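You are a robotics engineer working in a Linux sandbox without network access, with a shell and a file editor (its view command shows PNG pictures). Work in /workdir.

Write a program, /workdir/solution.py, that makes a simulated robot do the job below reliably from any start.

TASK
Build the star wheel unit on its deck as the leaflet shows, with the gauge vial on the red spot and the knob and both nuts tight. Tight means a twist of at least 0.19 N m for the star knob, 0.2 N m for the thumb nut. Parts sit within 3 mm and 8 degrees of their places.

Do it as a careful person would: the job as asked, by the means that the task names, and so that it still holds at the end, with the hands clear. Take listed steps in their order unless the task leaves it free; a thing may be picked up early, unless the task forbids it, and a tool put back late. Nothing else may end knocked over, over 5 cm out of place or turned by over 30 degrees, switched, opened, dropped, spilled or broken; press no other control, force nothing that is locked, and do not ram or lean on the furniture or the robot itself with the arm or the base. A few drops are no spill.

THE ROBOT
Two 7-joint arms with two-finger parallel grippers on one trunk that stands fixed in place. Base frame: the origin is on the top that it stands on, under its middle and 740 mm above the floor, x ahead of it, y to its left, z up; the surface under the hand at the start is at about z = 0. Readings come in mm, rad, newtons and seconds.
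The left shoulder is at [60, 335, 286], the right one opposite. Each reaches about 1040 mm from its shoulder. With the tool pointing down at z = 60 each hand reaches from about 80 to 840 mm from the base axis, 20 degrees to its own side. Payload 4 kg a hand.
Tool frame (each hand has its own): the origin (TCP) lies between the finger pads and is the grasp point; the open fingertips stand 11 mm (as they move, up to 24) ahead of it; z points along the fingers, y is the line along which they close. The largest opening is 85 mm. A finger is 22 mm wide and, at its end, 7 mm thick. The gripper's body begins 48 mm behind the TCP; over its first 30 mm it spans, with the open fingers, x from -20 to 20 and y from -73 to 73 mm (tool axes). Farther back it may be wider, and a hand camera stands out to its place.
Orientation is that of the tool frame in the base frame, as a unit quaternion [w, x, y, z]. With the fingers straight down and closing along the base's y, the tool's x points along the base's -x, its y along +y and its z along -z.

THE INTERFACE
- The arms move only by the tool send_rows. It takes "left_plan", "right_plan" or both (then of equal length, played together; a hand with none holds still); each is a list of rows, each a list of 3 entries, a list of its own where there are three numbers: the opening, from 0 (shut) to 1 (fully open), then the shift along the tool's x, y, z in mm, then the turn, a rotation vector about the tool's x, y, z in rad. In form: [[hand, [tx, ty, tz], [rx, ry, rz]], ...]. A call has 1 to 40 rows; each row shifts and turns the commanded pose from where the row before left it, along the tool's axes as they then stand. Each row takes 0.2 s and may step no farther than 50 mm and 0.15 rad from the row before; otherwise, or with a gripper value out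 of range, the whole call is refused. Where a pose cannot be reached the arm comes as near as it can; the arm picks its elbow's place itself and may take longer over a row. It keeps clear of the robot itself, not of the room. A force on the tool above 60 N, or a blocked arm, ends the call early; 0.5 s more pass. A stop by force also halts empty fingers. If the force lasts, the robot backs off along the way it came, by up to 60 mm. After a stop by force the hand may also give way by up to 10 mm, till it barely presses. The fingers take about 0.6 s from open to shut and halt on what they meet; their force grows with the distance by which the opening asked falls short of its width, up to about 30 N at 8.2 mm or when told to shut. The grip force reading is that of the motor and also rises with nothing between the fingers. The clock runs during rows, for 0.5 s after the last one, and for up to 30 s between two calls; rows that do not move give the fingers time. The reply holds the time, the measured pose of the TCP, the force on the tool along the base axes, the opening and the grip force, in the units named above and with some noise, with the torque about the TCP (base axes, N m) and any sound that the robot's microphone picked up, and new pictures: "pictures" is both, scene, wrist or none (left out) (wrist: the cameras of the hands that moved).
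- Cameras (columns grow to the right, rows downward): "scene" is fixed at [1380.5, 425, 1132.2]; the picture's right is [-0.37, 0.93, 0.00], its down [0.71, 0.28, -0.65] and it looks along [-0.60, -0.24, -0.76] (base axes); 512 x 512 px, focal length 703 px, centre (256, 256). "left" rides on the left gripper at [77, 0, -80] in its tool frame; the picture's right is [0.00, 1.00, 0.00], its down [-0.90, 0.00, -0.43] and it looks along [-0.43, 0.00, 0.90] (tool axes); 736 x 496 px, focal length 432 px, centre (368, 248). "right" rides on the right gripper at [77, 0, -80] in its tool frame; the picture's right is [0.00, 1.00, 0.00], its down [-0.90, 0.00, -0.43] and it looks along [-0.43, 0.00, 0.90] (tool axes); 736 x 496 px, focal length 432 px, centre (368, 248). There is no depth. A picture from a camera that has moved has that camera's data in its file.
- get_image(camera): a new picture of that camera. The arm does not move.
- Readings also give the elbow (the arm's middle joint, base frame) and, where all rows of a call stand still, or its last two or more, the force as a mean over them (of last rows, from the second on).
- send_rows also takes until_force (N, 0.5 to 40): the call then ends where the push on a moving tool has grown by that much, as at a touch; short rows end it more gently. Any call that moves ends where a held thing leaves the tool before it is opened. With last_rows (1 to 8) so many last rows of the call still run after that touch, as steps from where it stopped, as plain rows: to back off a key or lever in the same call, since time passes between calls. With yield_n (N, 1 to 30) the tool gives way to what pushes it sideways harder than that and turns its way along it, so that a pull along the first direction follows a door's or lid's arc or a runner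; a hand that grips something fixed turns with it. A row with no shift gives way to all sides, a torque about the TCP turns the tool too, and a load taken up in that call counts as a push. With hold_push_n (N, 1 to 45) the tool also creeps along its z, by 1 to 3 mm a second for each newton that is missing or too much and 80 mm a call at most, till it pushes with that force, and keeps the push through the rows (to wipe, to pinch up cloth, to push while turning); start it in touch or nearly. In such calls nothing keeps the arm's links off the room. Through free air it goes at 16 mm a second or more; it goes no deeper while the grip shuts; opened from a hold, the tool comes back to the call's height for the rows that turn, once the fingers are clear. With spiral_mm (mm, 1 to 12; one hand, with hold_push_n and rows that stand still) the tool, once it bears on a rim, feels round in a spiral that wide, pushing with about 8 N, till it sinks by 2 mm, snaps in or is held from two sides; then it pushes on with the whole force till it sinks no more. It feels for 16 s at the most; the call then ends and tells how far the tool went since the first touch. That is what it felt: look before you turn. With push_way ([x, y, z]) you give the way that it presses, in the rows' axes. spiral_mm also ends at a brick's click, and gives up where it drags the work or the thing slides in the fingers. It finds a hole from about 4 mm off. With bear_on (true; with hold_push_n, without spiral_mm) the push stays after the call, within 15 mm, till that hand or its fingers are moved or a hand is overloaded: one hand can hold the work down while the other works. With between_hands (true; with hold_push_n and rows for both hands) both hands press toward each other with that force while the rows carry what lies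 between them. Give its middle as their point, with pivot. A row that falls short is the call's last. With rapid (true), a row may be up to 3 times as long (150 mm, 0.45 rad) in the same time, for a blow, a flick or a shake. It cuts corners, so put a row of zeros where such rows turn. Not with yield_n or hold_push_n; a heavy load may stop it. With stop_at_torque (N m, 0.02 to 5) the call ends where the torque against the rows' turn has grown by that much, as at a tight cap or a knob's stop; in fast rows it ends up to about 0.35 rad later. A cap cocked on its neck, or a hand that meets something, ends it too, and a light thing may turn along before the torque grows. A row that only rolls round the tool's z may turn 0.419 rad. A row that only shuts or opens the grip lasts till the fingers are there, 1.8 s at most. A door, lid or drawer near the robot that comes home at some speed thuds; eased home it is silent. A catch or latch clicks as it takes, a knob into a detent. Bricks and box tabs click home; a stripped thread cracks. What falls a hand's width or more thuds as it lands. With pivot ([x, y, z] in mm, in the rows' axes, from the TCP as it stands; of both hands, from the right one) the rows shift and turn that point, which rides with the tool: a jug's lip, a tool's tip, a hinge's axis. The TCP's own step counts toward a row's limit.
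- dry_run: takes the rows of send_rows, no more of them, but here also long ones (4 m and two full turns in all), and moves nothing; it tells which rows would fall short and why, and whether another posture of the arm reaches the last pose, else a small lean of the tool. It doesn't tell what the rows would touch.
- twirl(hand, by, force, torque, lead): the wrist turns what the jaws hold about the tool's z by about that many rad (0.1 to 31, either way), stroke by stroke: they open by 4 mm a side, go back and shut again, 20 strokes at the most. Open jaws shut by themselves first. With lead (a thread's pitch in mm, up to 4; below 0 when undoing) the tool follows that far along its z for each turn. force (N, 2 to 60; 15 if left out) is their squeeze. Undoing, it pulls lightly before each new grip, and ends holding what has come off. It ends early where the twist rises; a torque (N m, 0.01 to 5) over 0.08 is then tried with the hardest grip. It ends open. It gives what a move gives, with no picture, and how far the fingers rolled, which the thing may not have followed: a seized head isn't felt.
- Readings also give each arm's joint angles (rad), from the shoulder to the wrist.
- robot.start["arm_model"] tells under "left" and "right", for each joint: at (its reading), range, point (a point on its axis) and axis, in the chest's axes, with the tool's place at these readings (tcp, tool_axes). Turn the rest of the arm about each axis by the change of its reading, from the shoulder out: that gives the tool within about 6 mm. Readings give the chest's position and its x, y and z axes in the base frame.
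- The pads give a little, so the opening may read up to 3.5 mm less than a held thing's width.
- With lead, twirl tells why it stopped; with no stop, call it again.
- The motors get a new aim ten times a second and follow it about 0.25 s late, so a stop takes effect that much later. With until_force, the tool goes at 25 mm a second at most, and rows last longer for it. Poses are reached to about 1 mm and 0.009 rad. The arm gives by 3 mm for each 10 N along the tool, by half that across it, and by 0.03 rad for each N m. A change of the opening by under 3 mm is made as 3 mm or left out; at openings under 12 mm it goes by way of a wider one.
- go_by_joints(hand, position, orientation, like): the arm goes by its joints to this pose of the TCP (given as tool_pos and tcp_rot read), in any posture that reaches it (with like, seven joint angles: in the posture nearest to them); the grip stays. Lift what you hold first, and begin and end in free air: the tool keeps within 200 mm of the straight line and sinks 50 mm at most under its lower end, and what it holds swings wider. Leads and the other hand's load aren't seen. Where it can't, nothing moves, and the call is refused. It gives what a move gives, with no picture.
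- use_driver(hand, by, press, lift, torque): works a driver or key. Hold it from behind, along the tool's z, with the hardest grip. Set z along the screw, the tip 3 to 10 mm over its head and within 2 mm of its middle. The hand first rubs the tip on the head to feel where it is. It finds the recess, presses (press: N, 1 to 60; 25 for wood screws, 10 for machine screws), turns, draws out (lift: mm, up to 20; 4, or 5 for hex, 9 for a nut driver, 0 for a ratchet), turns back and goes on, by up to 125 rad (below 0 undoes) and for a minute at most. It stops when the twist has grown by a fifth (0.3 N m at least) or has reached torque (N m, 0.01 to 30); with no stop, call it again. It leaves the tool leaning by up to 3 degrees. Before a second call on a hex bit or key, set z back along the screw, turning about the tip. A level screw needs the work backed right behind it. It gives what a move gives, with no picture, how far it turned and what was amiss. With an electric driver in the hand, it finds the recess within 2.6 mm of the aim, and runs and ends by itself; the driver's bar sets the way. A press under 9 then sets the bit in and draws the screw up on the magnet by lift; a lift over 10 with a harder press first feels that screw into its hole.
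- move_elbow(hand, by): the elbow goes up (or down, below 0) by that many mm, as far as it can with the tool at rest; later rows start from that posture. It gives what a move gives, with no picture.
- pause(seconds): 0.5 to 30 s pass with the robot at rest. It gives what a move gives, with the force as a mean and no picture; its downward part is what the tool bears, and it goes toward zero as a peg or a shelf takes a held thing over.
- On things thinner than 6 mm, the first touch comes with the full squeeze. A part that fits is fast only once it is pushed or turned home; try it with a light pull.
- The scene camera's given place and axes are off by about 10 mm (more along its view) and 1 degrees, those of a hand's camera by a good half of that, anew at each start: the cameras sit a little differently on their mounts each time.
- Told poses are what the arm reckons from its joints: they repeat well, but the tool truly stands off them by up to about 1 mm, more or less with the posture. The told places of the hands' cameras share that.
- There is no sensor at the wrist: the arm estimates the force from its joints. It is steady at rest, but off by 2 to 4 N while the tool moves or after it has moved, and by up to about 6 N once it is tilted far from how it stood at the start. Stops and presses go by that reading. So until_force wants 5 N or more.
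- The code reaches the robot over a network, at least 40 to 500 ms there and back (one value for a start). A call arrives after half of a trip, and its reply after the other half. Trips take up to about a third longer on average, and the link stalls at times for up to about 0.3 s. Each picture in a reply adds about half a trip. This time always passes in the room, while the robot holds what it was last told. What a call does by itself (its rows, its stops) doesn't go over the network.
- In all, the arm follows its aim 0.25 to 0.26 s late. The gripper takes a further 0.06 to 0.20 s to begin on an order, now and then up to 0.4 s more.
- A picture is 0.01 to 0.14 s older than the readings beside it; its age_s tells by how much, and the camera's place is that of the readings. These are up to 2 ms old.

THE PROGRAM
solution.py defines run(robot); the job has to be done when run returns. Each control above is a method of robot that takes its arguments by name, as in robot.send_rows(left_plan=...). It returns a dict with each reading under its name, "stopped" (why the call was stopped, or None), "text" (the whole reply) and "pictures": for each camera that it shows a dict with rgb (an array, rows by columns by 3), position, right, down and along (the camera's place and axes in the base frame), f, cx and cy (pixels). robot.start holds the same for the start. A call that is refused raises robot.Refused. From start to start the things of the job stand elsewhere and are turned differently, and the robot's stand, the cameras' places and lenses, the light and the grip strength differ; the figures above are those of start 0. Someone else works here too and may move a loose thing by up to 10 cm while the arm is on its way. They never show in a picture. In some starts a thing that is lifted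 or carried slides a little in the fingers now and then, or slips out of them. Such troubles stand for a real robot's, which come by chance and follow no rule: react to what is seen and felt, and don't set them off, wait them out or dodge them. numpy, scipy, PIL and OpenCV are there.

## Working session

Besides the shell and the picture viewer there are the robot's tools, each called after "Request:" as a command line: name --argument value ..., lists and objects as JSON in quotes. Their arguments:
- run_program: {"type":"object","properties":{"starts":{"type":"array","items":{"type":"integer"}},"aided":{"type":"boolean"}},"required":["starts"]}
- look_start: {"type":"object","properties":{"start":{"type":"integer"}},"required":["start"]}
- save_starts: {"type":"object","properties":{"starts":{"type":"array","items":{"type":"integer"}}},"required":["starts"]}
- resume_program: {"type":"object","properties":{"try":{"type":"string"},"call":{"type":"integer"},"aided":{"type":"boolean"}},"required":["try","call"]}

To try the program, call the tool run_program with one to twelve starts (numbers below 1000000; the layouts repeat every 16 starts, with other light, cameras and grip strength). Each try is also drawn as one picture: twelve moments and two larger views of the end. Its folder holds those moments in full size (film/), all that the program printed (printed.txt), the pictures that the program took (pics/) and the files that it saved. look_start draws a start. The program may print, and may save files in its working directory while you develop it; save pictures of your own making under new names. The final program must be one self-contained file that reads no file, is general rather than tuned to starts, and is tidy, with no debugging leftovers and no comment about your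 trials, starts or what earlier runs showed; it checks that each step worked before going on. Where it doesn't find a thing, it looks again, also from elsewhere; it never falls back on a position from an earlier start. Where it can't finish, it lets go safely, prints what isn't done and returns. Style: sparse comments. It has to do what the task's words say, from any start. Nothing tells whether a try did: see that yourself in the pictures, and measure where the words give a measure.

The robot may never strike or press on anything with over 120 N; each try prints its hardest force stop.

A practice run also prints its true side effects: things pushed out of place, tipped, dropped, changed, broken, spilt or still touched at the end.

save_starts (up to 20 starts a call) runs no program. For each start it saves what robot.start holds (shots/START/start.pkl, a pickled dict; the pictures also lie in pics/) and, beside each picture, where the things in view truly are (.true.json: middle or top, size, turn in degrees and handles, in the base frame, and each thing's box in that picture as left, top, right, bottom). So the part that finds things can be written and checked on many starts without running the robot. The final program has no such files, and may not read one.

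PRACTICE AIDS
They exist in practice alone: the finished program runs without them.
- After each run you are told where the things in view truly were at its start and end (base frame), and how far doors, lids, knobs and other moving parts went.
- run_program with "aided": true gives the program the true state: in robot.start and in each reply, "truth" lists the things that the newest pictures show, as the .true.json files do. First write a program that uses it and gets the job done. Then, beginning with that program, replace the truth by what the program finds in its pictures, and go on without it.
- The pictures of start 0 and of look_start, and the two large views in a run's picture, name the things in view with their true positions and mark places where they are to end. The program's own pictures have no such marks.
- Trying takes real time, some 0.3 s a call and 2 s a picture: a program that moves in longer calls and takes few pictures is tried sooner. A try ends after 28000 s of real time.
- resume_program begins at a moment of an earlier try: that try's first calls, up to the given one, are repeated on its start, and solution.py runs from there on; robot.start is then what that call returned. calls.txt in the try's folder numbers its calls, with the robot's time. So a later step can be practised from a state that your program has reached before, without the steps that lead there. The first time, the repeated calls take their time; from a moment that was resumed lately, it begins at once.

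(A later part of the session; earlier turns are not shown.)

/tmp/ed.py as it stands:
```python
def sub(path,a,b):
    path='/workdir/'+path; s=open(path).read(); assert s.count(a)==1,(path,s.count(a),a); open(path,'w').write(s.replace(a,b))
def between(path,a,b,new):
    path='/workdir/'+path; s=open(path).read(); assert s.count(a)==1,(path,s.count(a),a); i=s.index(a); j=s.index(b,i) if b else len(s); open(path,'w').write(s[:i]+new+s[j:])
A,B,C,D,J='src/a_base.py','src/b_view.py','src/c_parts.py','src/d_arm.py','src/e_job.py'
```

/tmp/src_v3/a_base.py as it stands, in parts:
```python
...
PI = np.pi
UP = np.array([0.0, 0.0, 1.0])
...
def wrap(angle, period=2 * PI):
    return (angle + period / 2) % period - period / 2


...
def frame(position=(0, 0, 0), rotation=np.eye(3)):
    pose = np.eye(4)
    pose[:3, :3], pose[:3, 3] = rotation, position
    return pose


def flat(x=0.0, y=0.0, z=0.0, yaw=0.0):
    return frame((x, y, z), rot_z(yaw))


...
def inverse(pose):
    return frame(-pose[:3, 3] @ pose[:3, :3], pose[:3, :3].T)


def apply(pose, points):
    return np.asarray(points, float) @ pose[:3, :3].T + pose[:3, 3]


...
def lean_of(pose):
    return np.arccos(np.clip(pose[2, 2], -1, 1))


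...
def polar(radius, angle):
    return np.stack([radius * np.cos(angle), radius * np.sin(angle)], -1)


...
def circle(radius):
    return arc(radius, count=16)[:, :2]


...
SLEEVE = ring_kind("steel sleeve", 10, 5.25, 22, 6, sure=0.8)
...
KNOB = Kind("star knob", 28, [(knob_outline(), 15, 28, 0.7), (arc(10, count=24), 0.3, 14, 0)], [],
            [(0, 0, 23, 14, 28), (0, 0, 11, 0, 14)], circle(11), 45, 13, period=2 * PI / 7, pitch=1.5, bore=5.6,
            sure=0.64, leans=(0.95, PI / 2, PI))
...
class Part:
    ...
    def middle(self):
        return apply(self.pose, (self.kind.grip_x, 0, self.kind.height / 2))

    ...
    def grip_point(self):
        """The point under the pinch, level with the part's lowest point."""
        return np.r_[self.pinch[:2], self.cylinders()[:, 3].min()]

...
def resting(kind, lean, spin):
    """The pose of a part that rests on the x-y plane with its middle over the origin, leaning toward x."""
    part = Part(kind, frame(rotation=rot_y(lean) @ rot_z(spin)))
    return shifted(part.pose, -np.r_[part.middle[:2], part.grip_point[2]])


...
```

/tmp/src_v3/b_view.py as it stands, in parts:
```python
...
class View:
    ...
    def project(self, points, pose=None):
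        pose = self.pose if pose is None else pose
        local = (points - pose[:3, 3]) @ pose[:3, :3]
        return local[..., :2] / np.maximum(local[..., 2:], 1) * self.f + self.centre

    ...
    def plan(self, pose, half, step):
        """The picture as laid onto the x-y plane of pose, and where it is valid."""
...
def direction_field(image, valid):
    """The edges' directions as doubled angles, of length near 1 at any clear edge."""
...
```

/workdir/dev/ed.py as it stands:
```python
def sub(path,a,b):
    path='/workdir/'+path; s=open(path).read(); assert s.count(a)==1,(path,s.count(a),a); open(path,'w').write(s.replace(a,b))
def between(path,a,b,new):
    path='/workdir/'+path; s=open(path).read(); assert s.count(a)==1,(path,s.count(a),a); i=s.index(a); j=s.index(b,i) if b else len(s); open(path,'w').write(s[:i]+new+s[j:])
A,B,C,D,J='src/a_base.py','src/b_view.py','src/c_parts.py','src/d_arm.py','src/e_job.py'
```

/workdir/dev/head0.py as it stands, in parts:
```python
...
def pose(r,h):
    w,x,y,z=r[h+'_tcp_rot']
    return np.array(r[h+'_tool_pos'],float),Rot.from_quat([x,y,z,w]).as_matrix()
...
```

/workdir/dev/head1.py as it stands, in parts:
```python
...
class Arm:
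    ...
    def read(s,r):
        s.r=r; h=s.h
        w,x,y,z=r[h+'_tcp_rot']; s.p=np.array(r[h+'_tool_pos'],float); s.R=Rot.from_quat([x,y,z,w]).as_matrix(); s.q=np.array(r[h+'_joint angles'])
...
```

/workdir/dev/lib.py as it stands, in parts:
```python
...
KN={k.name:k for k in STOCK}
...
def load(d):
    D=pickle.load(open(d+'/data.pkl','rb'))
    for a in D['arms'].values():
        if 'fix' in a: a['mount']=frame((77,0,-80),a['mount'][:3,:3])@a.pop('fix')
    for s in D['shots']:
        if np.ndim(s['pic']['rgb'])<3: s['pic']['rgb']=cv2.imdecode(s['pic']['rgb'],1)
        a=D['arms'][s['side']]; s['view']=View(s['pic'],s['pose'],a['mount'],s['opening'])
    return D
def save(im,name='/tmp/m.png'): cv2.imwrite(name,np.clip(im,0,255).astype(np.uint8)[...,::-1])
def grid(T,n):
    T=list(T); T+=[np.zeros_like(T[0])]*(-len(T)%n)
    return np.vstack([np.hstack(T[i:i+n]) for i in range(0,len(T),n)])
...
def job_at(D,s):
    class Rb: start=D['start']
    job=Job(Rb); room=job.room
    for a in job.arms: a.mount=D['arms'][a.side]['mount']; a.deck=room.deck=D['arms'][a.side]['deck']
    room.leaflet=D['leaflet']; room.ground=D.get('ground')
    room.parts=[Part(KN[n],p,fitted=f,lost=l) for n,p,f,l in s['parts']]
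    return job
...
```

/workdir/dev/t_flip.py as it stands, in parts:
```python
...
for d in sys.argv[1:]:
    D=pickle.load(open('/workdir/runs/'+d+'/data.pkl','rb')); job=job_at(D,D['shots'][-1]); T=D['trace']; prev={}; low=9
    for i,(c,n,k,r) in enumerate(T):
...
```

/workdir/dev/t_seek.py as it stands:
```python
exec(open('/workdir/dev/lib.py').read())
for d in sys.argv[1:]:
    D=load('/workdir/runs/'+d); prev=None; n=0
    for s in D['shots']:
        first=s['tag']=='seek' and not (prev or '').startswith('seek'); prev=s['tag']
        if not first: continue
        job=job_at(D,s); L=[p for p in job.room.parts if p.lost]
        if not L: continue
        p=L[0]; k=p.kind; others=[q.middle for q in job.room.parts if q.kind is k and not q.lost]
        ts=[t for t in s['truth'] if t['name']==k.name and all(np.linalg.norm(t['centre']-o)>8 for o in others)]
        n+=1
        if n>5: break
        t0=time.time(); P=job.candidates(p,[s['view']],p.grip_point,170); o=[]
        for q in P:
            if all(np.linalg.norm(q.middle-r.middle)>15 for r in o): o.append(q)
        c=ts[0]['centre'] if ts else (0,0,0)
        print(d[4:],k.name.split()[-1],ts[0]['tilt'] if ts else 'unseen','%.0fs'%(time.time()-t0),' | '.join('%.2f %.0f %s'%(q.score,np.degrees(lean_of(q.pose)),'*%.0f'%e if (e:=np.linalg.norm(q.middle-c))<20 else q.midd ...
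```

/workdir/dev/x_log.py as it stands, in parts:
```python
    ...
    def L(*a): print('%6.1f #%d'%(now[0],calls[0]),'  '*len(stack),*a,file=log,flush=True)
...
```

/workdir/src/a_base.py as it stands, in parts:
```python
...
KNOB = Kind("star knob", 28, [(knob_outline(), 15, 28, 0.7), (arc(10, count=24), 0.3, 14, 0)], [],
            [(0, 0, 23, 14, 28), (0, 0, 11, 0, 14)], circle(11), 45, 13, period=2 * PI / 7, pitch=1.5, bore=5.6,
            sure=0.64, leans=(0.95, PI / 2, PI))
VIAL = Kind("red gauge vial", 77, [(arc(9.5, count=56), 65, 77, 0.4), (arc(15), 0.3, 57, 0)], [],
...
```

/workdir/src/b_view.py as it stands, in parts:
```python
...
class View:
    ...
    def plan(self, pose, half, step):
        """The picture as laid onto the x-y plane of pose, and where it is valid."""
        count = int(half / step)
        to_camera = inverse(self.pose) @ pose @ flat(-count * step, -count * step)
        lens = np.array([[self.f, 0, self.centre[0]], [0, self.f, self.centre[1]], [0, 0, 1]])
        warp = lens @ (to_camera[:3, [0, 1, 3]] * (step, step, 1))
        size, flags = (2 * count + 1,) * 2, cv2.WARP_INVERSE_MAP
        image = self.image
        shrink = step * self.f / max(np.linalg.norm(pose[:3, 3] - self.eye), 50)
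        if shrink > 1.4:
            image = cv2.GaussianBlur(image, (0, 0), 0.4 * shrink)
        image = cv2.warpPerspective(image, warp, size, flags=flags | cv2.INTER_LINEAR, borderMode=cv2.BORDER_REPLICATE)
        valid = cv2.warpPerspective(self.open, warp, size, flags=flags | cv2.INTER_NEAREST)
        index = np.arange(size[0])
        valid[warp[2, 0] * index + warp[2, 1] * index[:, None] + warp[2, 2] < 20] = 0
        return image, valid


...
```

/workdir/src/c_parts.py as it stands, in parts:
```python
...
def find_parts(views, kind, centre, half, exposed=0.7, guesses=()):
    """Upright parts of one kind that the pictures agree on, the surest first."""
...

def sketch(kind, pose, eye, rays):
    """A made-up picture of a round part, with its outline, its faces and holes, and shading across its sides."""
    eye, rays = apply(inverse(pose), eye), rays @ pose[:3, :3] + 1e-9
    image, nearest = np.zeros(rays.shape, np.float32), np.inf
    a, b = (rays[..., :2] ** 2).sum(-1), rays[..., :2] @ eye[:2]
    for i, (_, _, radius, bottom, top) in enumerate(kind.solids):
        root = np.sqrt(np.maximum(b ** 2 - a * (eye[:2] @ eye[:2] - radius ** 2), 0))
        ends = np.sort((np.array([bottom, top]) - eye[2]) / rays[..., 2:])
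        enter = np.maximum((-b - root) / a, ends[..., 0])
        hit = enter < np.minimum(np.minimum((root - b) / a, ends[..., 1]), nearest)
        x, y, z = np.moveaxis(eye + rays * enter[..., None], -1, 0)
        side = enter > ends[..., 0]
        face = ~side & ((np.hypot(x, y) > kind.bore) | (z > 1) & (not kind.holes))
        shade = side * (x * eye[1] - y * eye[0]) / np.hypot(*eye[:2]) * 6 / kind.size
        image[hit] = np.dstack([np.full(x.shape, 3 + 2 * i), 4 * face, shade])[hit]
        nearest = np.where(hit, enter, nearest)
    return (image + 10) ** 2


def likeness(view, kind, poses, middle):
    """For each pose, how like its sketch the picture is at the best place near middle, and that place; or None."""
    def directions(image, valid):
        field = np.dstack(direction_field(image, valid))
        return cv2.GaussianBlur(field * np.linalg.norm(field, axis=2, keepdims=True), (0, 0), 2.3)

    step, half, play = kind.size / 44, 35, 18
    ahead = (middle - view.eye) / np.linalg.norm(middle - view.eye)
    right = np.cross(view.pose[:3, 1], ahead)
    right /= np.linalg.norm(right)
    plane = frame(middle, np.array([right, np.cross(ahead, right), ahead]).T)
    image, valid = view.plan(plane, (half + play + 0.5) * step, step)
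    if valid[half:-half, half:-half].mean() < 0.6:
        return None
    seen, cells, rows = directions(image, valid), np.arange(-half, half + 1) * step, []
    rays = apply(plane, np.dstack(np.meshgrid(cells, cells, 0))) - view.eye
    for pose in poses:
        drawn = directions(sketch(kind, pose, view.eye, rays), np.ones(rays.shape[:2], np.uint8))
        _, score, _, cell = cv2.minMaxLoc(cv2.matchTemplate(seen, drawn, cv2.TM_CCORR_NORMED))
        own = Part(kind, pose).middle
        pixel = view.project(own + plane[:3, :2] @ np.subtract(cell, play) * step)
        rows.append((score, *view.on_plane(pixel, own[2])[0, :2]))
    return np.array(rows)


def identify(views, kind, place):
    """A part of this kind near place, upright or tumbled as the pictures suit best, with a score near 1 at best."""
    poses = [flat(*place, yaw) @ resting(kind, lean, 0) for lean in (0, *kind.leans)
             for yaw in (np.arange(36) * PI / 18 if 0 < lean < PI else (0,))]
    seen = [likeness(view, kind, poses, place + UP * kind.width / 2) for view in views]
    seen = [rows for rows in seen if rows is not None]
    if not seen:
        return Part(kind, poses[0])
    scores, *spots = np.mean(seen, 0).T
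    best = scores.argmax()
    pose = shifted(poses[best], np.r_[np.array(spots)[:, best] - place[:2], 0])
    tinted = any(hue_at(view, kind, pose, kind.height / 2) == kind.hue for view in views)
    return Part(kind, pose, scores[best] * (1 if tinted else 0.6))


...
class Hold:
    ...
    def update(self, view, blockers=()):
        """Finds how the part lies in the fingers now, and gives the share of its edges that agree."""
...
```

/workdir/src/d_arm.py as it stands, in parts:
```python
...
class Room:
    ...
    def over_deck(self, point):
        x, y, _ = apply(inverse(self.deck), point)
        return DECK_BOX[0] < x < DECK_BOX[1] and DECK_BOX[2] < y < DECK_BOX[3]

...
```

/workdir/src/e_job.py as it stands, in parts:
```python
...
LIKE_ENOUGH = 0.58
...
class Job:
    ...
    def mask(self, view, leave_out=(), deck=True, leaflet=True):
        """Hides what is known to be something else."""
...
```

View /tmp/m.png

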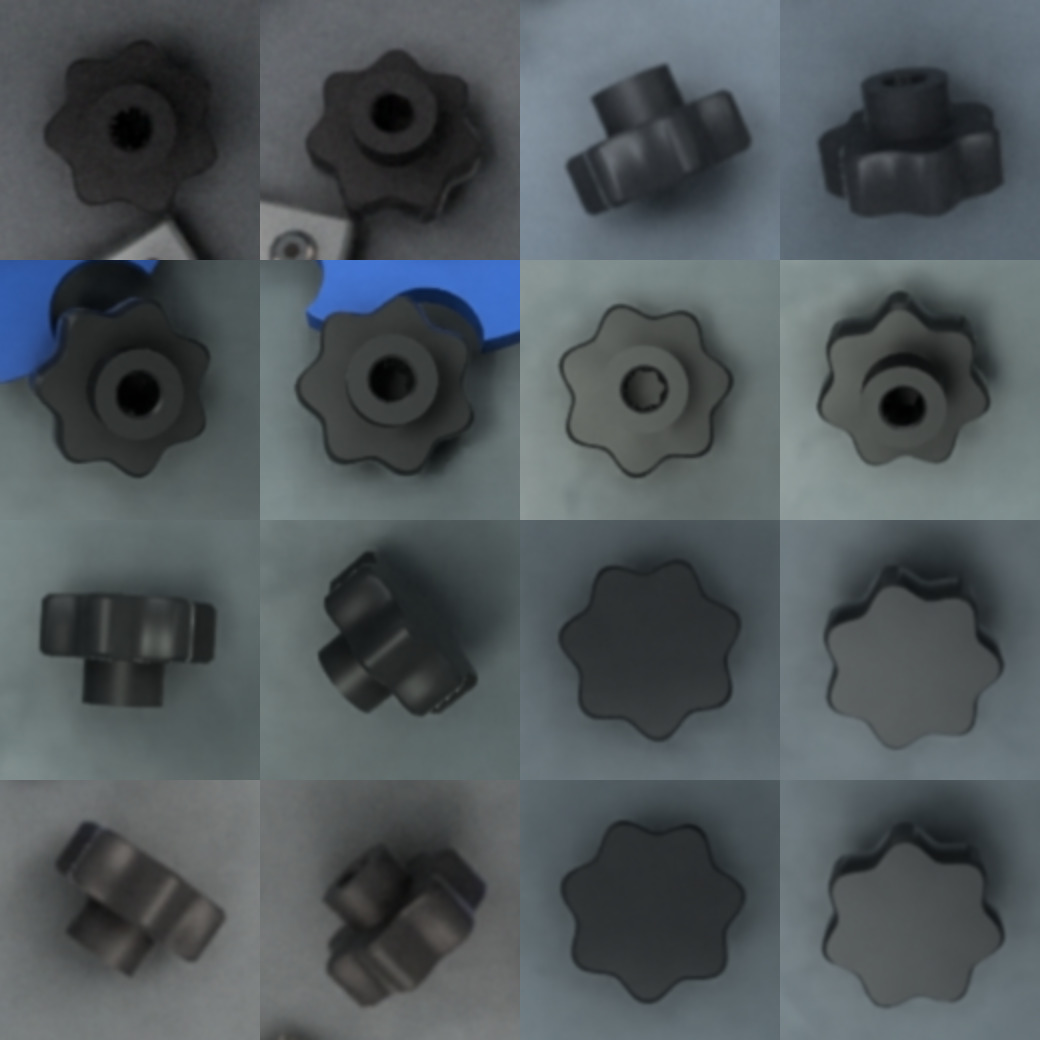

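```bash
cd /workdir && cat > /tmp/t2.py <<'E'
exec(open('/workdir/dev/lib.py').read())
for t,V,z in pickle.load(open('/tmp/knobs.pkl','rb')):
    W=[]
    for d in V: v=View.__new__(View); v.__dict__=d; W.append(v)
    place=np.r_[t['centre'][:2],z]+(2,-1,0); out=[]
    for lean in (0,*KNOB.leans):
        yaws=np.arange(36)*PI/18 if 0<lean<PI else np.arange(4)*KNOB.period/4
        poses=[flat(*place,y)@resting(KNOB,lean,PI/7) for y in yaws]
        r=np.mean([likeness(v,KNOB,poses,place+UP*22) for v in W],0)[:,0]; out.append('%.0f:%.2f'%(np.degrees(lean),r.max()))
    f=find_parts(W,KNOB,place,20)
    print(t['tilt'],out,'up %.2f'%f[0].score if f else '')
E
python3 /tmp/t2.py; cat > /tmp/e3.py <<'E'
exec(open('/workdir/dev/ed.py').read())
sub(A,'''            [(0, 0, 23, 14, 28), (0, 0, 11, 0, 14)], circle(11), 45, 13, period=2 * PI / 7, pitch=1.5, bore=5.6,
            sure=0.64, leans=(0.95, PI / 2, PI))''','''            [(0, 0, 20, 14, 28), (0, 0, 11, 0, 14), *((*polar(15.5, k * 2 * PI / 7), 7.5, 14, 28) for k in range(7))],
            circle(11), 45, 13, period=2 * PI / 7, pitch=1.5, bore=5.6, sure=0.64, leans=(0.95, PI / 2, PI))''')
between(C,'def sketch(','def likeness(','''def sketch(kind, pose, eye, rays):
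    """A made-up picture of a part, with its outline, its faces and holes, and shading across its sides."""
    eye, rays = apply(inverse(pose), eye), rays @ pose[:3, :3] + 1e-9
    image, nearest = np.zeros(rays.shape, np.float32), np.inf
    for *centre, radius, bottom, top in kind.solids:
        offset = eye[:2] - centre
        a, b = (rays[..., :2] ** 2).sum(-1), rays[..., :2] @ offset
        root = np.sqrt(np.maximum(b ** 2 - a * (offset @ offset - radius ** 2), 0))
        ends = np.sort((np.array([bottom, top]) - eye[2]) / rays[..., 2:])
        enter = np.maximum((-b - root) / a, ends[..., 0])
        hit = enter < np.minimum(np.minimum((root - b) / a, ends[..., 1]), nearest)
        x, y, z = np.moveaxis(eye + rays * enter[..., None], -1, 0)
        side = enter > ends[..., 0]
        face = ~side & ((np.hypot(x, y) > kind.bore) | (z > 1) & (not kind.holes))
        shade = side * (x * eye[1] - y * eye[0]) / np.hypot(*eye[:2]) * 6 / kind.size
        image[hit] = np.dstack([np.full(x.shape, 3 if top == kind.height else 5), 4 * face, shade])[hit]
        nearest = np.where(hit, enter, nearest)
    return (image + 10) ** 2


''')
E
python3 /tmp/e3.py; echo; time python3 /tmp/t2.py
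```

```text
180 ['0:0.58', '54:0.57', '90:0.37', '180:0.68'] up 0.46
90 ['0:0.65', '54:0.59', '90:0.52', '180:0.54'] up 0.40
165 ['0:0.53', '54:0.50', '90:0.34', '180:0.70'] up 0.84
180 ['0:0.73', '54:0.62', '90:0.40', '180:0.78'] up 0.58
90 ['0:0.57', '54:0.57', '90:0.54', '180:0.52'] up 0.31
0 ['0:0.68', '54:0.56', '90:0.33', '180:0.52'] up 0.80
90 ['0:0.53', '54:0.49', '90:0.58', '180:0.51'] up 0.31
0 ['0:0.67', '54:0.55', '90:0.33', '180:0.51'] up 0.80

180 ['0:0.59', '54:0.54', '90:0.36', '180:0.65'] up 0.45
90 ['0:0.62', '54:0.56', '90:0.50', '180:0.47'] up 0.39
165 ['0:0.55', '54:0.46', '90:0.34', '180:0.68'] up 0.84
180 ['0:0.75', '54:0.59', '90:0.38', '180:0.77'] up 0.58
90 ['0:0.53', '54:0.51', '90:0.54', '180:0.47'] up 0.30
0 ['0:0.63', '54:0.50', '90:0.33', '180:0.44'] up 0.80
90 ['0:0.52', '54:0.49', '90:0.59', '180:0.47'] up 0.31
0 ['0:0.63', '54:0.49', '90:0.33', '180:0.44'] up 0.80
real	0m13.115s
user	0m12.795s
sys	0m0.174s
```

```bash
cd /workdir && cat > dev/t_cases.py <<'E'
exec(open('/workdir/dev/lib.py').read())
import os
C=pickle.load(open('/tmp/cases.pkl','rb')) if os.path.exists('/tmp/cases.pkl') else []
for d in sys.argv[1:]:
    if any(c['run']==d for c in C): continue
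    D=load('/workdir/runs/'+d); S=D['shots']; i=0
    while i<len(S)-1:
        if not (S[i]['tag'].endswith('inspect') and S[i+1]['tag'].endswith('inspect')): i+=1; continue
        a,b=S[i],S[i+1]; i+=2
        job=job_at(D,a); L=[p for p in job.room.parts if p.lost]
        if not L: continue
        g=L[0]; k=g.kind; place=np.r_[g.middle[:2],g.grip_point[2]]
        ts=[t for s in (a,b) for t in s['truth'] if t['name']==k.name and np.linalg.norm(t['centre']-g.middle)<20]
        V=[job.mask(s['view'],deck=not job.room.over_deck(place)) for s in (a,b)]
        W=[]
        for v in V:
            p=v.project(g.middle).round().astype(int); x0,y0=np.clip(p-150,0,(736-300,496-300)); w=dict(v.__dict__); w['image']=v.image[y0:y0+300,x0:x0+300].copy(); w['open']=v.open[y0:y0+300,x0:x0+300].copy(); w['centre']=v.centre-(x0,y0); w['fields']={}; W.append(w)
        C.append(dict(run=d,call=b['call'],kind=k.name,t=ts[0] if ts else None,place=place,views=W))
    del D,S
pickle.dump(C,open('/tmp/cases.pkl','wb')); print(len(C))
T=[]
for c in C:
    for w in c['views']:
        v=View.__new__(View); v.__dict__=w; k=KN[c['kind']]; p=v.project(c['place']+UP*k.width/2); s=int(k.size*3.3)
        im=cv2.resize(cv2.getRectSubPix(v.image*(.6+.4*v.open[...,None]).astype(np.float32),(s,s),tuple(map(float,p))),(110,110)); cv2.putText(im,'%d %s'%(len(T)//2,c['t'] and c['t']['tilt']),(2,12),0,.4,(255,255,0)); T.append(im)
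save(grid(T,12))
E
python3 dev/t_cases.py 028_start68 028_start72 029_start66 029_start68 029_start72 029_start77
```

```text
39
```

View /tmp/m.png

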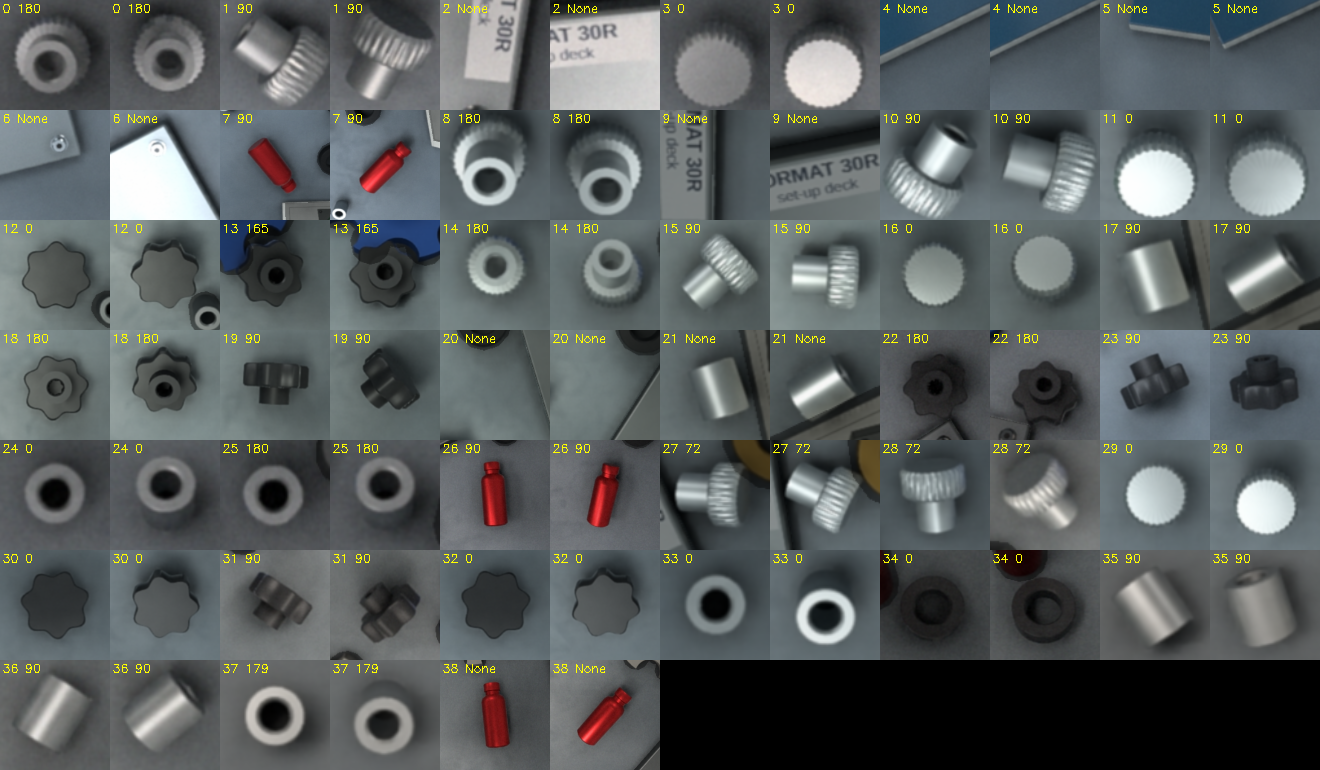

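```bash
cd /workdir && cat > dev/t_id3.py <<'E'
exec(open('/workdir/dev/lib.py').read())
C=pickle.load(open('/tmp/cases.pkl','rb'))
for i,c in enumerate(C):
    c['V']=[]
    for w in c['views']: v=View.__new__(View); v.__dict__=w; c['V'].append(v)
    c['tilt']=c['t']['tilt'] if c['t'] else 90 if i==38 else None
KNOB.solids=[(0,0,22,14,28),(0,0,10.5,0,14)]
P=dict(floor=0,power=1,blur=2.3,n=44,shade=1,pre=0)
def field(image,valid,drawn):
    image=cv2.GaussianBlur(np.sqrt(image+10),(0,0),0.6)
    gx,gy=cv2.Sobel(image,-1,1,0),cv2.Sobel(image,-1,0,1)
    if P['pre'] and not drawn: gx=gx-cv2.GaussianBlur(gx,(0,0),P['pre']); gy=gy-cv2.GaussianBlur(gy,(0,0),P['pre'])
    xx,yy,xy=((a*b).sum(2) for a,b in((gx,gx),(gy,gy),(gx,gy)))
    grain=np.median((xx+yy)[valid>0]); fl=np.clip(4*grain,0.4,3.0)
    if not drawn: fl=max(fl,P['floor'])
    elif 'dfloor' in P: fl=P['dfloor']
    f=np.dstack([xx-yy,2*xy])*(valid/(xx+yy+fl))[...,None]; f=f.astype(np.float32)
    return cv2.GaussianBlur(f*np.linalg.norm(f,axis=2,keepdims=True)**P['power'],(0,0),P['blur'])
SK={}
def scores(ci,c):
    k=KN[c['kind']]; place=c['place']; leans=[(l,y) for l in (0,*k.leans) for y in (np.arange(36)*PI/18 if 0<l<PI else (0,))]
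    poses=[flat(*place,y)@resting(k,l,0) for l,y in leans]; out=[]
    for vi,view in enumerate(c['V']):
        middle=place+UP*k.width/2; step,half,play=k.size/44,35,18
        ahead=(middle-view.eye)/np.linalg.norm(middle-view.eye); right=np.cross(view.pose[:3,1],ahead); right/=np.linalg.norm(right)
        plane=frame(middle,np.array([right,np.cross(ahead,right),ahead]).T); image,valid=view.plan(plane,(half+play+.5)*step,step)
        seen=field(image,valid,0); cells=np.arange(-half,half+1)*step; rays=apply(plane,np.dstack(np.meshgrid(cells,cells,0)))-view.eye
        if (ci,vi) not in SK: SK[ci,vi]=[(np.sqrt(sketch(k,p,view.eye,rays))-10).astype(np.float16) for p in poses]
        maps=[cv2.matchTemplate(seen,field((s.astype(np.float32)*np.float32((1,P.get('face',1),P['shade']))+10)**2,np.ones((71,71),np.uint8),1),cv2.TM_CCORR_NORMED) for s in SK[ci,vi]]
        out.append([m.max() for m in maps])
    return np.array(leans),np.mean(out,0)
base=dict(P)
for a in sys.argv[1:]:
    P=dict(base); P.update(eval('dict(%s)'%a)); rows=[]; F=[]
    for ci,c in enumerate(C):
        k=KN[c['kind']]
        if ci in(21,13) or c['tilt'] is not None and (c['tilt']<20 or k is SLEEVE and c['tilt']>160): continue
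        L,s=scores(ci,c)
        if c['tilt'] is None: F.append(s.max()); continue
        good=np.abs(np.degrees(L[:,0])-c['tilt'])<25; h=L[good][s[good].argmax(),1]
        good&=np.abs(wrap(L[:,1]-h,PI if k is SLEEVE else 2*PI))<.8
        if k is KNOB: s=np.where(L[:,0]==0,0,s)
        rows.append('%s%d:%2.0f%+3.0f'%(k.name.split()[-1][0],ci,100*s[good].max(),100*(s[good].max()-s[~good].max())))
    print(a,'false %.2f'%max(F)); print('  ',' '.join(rows),flush=True)
E
time python3 dev/t_id3.py "" floor=3 floor=8 floor=20 pre=3 pre=2,floor=2 floor=8,shade=0 blur=1.5 blur=1.5,floor=8 
```

```text
 false 0.39
   n0:85+22 n1:69+19 v7:81+11 n8:75+14 n10:61+16 n14:80+17 n15:66+15 s17:76+51 k18:74+14 k19:55 -1 k22:64 +9 k23:51 -8 v26:87+10 n27:69+19 n28:71+26 k31:58 +8 s35:79+46 s36:84+63 v38:82 +7
floor=3 false 0.41
   n0:85+23 n1:70+19 v7:81+11 n8:82+20 n10:67+19 n14:88+24 n15:72+16 s17:76+51 k18:79+18 k19:60 +5 k22:65 +9 k23:54 -4 v26:89+11 n27:69+19 n28:71+27 k31:60+11 s35:80+46 s36:84+63 v38:83 +7
floor=8 false 0.41
   n0:89+31 n1:71+21 v7:83+12 n8:86+26 n10:72+23 n14:91+29 n15:76+19 s17:75+49 k18:81+21 k19:64+12 k22:67+11 k23:58 +2 v26:92+12 n27:72+22 n28:71+30 k31:66+17 s35:78+45 s36:82+60 v38:85 +8
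floor=20 false 0.41
   n0:90+37 n1:69+22 v7:83+13 n8:86+31 n10:73+26 n14:91+31 n15:77+21 s17:72+47 k18:82+24 k19:65+16 k22:67+12 k23:62 +8 v26:92+13 n27:74+24 n28:69+29 k31:69+21 s35:71+36 s36:76+52 v38:85 +9
pre=3 false 0.40
   n0:92+28 n1:77+21 v7:83+10 n8:83+17 n10:77+16 n14:89+20 n15:78+16 s17:72+40 k18:80+25 k19:65+16 k22:70+22 k23:68+17 v26:91+11 n27:72+18 n28:72+26 k31:68+26 s35:65+30 s36:77+46 v38:87+10
pre=2,floor=2 false 0.42
   n0:91+36 n1:74+17 v7:82 +9 n8:82+28 n10:77+15 n14:90+33 n15:84+18 s17:63+26 k18:80+29 k19:68+24 k22:67+20 k23:72+25 v26:93+12 n27:77+16 n28:71+23 k31:71+28 s35:49+14 s36:67+32 v38:91+12
floor=8,shade=0 false 0.42
   n0:89+31 n1:43 +2 v7:73+12 n8:88+25 n10:55+12 n14:91+29 n15:53+20 s17:47 +0 k18:81+21 k19:41 -8 k22:67 +8 k23:56 -0 v26:75+12 n27:48+12 n28:48+15 k31:47 -2 s35:59+17 s36:44 +2 v38:72 +9
blur=1.5 false 0.34
   n0:80+26 n1:65+22 v7:75+12 n8:70+17 n10:57+17 n14:74+22 n15:63+18 s17:72+49 k18:67+15 k19:51 +2 k22:58+10 k23:48 -3 v26:83+12 n27:66+22 n28:65+27 k31:54+11 s35:75+46 s36:79+59 v38:78 +8
blur=1.5,floor=8 false 0.36
   n0:84+35 n1:67+25 v7:78+14 n8:81+29 n10:67+25 n14:85+33 n15:72+22 s17:69+46 k18:74+21 k19:60+14 k22:62+13 k23:55 +7 v26:88+14 n27:69+25 n28:66+29 k31:62+21 s35:74+45 s36:76+56 v38:81 +9
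real	1m18.081s
user	1m15.644s
sys	0m0.378s
```

```bash
cd /workdir && sed -i 's/^KNOB.solids=.*/KNOB.solids=[(0,0,23,14,28),(0,0,11,0,14)]/' dev/t_id3.py && python3 dev/t_id3.py pre=3 pre=4 pre=4,floor=2 pre=6,floor=4 pre=6,floor=2 pre=3,blur=2.6
```

```text
pre=3 false 0.40
   n0:92+28 n1:77+21 v7:83+10 n8:83+17 n10:77+16 n14:89+20 n15:78+16 s17:72+40 k18:80+27 k19:66+19 k22:70+24 k23:70+20 v26:91+11 n27:72+18 n28:72+26 k31:69+26 s35:65+30 s36:77+46 v38:87+10
pre=4 false 0.39
   n0:91+24 n1:75+21 v7:82+10 n8:82+13 n10:70+13 n14:86+14 n15:72+14 s17:72+43 k18:80+26 k19:62+13 k22:69+23 k23:64+12 v26:90+11 n27:69+18 n28:70+23 k31:68+26 s35:65+32 s36:79+50 v38:84 +9
pre=4,floor=2 false 0.40
   n0:92+26 n1:75+21 v7:82+10 n8:88+22 n10:75+16 n14:91+22 n15:78+17 s17:71+40 k18:81+31 k19:65+22 k22:68+24 k23:70+25 v26:92+11 n27:69+18 n28:71+25 k31:70+28 s35:60+27 s36:78+48 v38:86 +9
pre=6,floor=4 false 0.40
   n0:92+28 n1:75+23 v7:82+10 n8:91+26 n10:74+20 n14:91+22 n15:76+18 s17:73+44 k18:82+30 k19:65+22 k22:65+22 k23:65+23 v26:92+11 n27:68+18 n28:69+23 k31:70+27 s35:65+35 s36:76+47 v38:84 +8
pre=6,floor=2 false 0.39
   n0:89+22 n1:75+22 v7:81+10 n8:89+21 n10:72+17 n14:89+17 n15:73+16 s17:73+45 k18:82+29 k19:64+22 k22:67+21 k23:63+19 v26:91+11 n27:68+18 n28:68+22 k31:69+26 s35:67+36 s36:78+49 v38:82 +8
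pre=3,blur=2.6 false 0.41
   n0:93+27 n1:78+21 v7:84 +9 n8:85+15 n10:78+16 n14:91+19 n15:80+15 s17:74+40 k18:82+27 k19:67+17 k22:71+23 k23:71+18 v26:92+10 n27:73+17 n28:75+27 k31:71+26 s35:66+29 s36:79+46 v38:88 +9
```

```bash
cd /workdir && cp /tmp/src_v3/a_base.py src/a_base.py && cat > /tmp/e4.py <<'E'
exec(open('/workdir/dev/ed.py').read())
old=open('/tmp/src_v3/c_parts.py').read(); i=old.index('def sketch('); j=old.index('def likeness(')
between(C,'def sketch(','def likeness(',old[i:j].replace('return (image + 10) ** 2','return image'))
sub(C,'''    def directions(image, valid):
        field = np.dstack(direction_field(image, valid))
''','''    def directions(relief, valid):
        field = np.dstack(direction_field((relief + 10) ** 2, valid))
''')
sub(C,'''    seen, cells, rows = directions(image, valid), np.arange(-half, half + 1) * step, []
''','''    relief = np.sqrt(image + 10) / 3
    seen = directions(relief - cv2.GaussianBlur(relief, (0, 0), 6), valid)
    cells, rows = np.arange(-half, half + 1) * step, []
''')
sub(C,'''    poses = [flat(*place, yaw) @ resting(kind, lean, 0) for lean in (0, *kind.leans)
''','''    leans = kind.leans if kind.period else (0, *kind.leans)
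    poses = [flat(*place, yaw) @ resting(kind, lean, 0) for lean in leans
''')
E
python3 /tmp/e4.py; cat > dev/t_id4.py <<'E'
exec(open('/workdir/dev/lib.py').read())
for i,c in enumerate(pickle.load(open('/tmp/cases.pkl','rb'))):
    V=[]
    for w in c['views']: v=View.__new__(View); v.__dict__=w; V.append(v)
    k=KN[c['kind']]; f=find_parts(V,k,c['place'],20); l=identify(V,k,c['place'])
    print('%d %s %s| up %s like %.2f/%.0f'%(i,k.name.split()[-1],c['t'] and c['t']['tilt'],'%.2f'%(f[0].score-k.sure) if f else '-',l.score-LIKE_ENOUGH,np.degrees(lean_of(l.pose))),'e%.1f'%np.linalg.norm((l.middle-c['t']['centre'])[:2]) if c['t'] else '',end=' ;; ' if i%2==0 else '\n')
E
python3 dev/t_id4.py; echo;  python3 dev/t_seek.py 028_start68 028_start72 027_start67 027_start73 029_start66
```

```text
0 nut 180| up -0.19 like 0.34/180 e0.7 ;; 1 nut 90| up -0.46 like 0.17/90 e0.2
2 nut None| up -0.55 like -0.22/90  ;; 3 nut 0| up 0.19 like 0.23/0 e0.9
4 knob None| up - like -0.22/54  ;; 5 knob None| up - like -0.24/54 
6 knob None| up -0.51 like -0.18/90  ;; 7 vial 90| up -0.41 like 0.23/90 e0.9
8 nut 180| up -0.32 like 0.33/180 e0.3 ;; 9 nut None| up - like -0.58/0 
10 nut 90| up -0.44 like 0.16/90 e0.8 ;; 11 nut 0| up 0.15 like 0.24/0 e1.0
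12 knob 0| up 0.21 like 0.03/54 e5.5 ;; 13 knob 165| up 0.20 like 0.15/180 e0.4
14 nut 180| up -0.22 like 0.33/180 e1.1 ;; 15 nut 90| up -0.44 like 0.18/90 e2.7
16 nut 0| up 0.18 like 0.26/0 e1.3 ;; 17 sleeve 90| up -0.62 like 0.15/90 e0.3
18 knob 180| up -0.06 like 0.24/180 e1.6 ;; 19 knob 90| up -0.33 like 0.07/90 e1.8
20 knob None| up - like -0.26/54  ;; 21 nut None| up -0.27 like -0.00/90 
22 knob 180| up -0.19 like 0.07/180 e2.2 ;; 23 knob 90| up -0.25 like 0.07/90 e0.9
24 sleeve 0| up 0.07 like 0.29/0 e0.2 ;; 25 sleeve 180| up 0.06 like 0.28/0 e0.3
26 vial 90| up -0.47 like 0.34/90 e1.3 ;; 27 nut 72| up -0.35 like 0.10/72 e0.5
28 nut 72| up -0.31 like 0.11/72 e0.7 ;; 29 nut 0| up 0.22 like 0.24/0 e0.3
30 knob 0| up 0.16 like 0.03/54 e4.8 ;; 31 knob 90| up -0.34 like 0.12/90 e2.2
32 knob 0| up 0.16 like 0.04/54 e5.9 ;; 33 sleeve 0| up 0.12 like 0.29/0 e0.2
34 spacer 0| up 0.08 like 0.24/0 e0.8 ;; 35 sleeve 90| up -0.57 like 0.07/90 e1.7
36 sleeve 90| up -0.64 like 0.18/90 e0.4 ;; 37 sleeve 179| up 0.09 like 0.29/0 e0.3
38 vial None| up -0.52 like 0.26/90  ;; 
start68 nut 180 2s 0.91 180 *0 | 0.48 72 [667. -71.  24.] | 0.39 72 [582. -98.  12.]
start68 nut 90 3s 0.69 90 *1 | 0.51 72 [474. -69.  24.] | 0.42 90 [437. 122.  25.]
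start68 nut 0 2s 0.96 0 *1 | 0.45 90 [661. 122.  25.] | 0.42 90 [444. 121.  25.]
start68 knob 90 2s 0.83 90 *2 | 0.46 54 [702.  -9.  19.] | 0.45 90 *16
start68 vial 90 1s 0.87 90 *1 | 0.41 90 [463. -76.  27.] | 0.29 0 [296. -51.  39.]
start72 nut 180 2s 0.93 180 *1 | 0.36 72 [451. -60.  12.] | 0.33 90 [ 474. -250.   13.]
start72 nut 90 3s 0.69 90 *1 | 0.48 72 [421. -68.  24.] | 0.46 72 [236. -58.  24.]
start72 nut 0 2s 0.94 0 *1 | 0.31 72 [ 255. -118.   12.] | 0.30 72 [ 269. -339.   12.]
start67 collar 0 1s 0.94 0 *1 | 0.29 90 [401. 133.  33.] | 0.24 90 [366.  51.  21.]
start67 collar 0 1s 0.93 0 *1 | 0.26 90 [366. 115.  21.] | 0.13 90 [438. 282.  21.]
start67 wheel 0 0s 0.96 0 *1
start67 nut 180 2s 0.83 180 *1 | 0.38 72 [ 393. -103.   11.] | 0.35 72 [ 444. -187.   11.]
start67 nut 180 1s 0.84 0 *1 | 0.34 72 [594. -99.  11.] | 0.34 72 [ 399. -101.   11.]
start73 knob 0 2s 0.82 0 *1 | 0.37 54 [162. 168.  18.]
start66 knob 0 1s 0.85 0 *2 | 0.47 54 [447. -19.  20.] | 0.00 54 [463. -65.  20.]
start66 knob 165 2s 0.71 180 *5 | 0.44 90 [716. -55.  36.] | 0.32 90 *12
start66 nut 180 2s 0.87 180 *2 | 0.47 90 [713. -69.  25.] | 0.33 72 [744.  48.  12.]
start66 nut 90 2s 0.70 90 *3 | 0.44 90 [489. 123.  25.] | 0.40 72 [703. 129.  24.]
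start66 nut 0 2s 0.98 0 *1 | 0.46 90 [713. -69.  25.] | 0.30 72 [739.  61.  12.]
```

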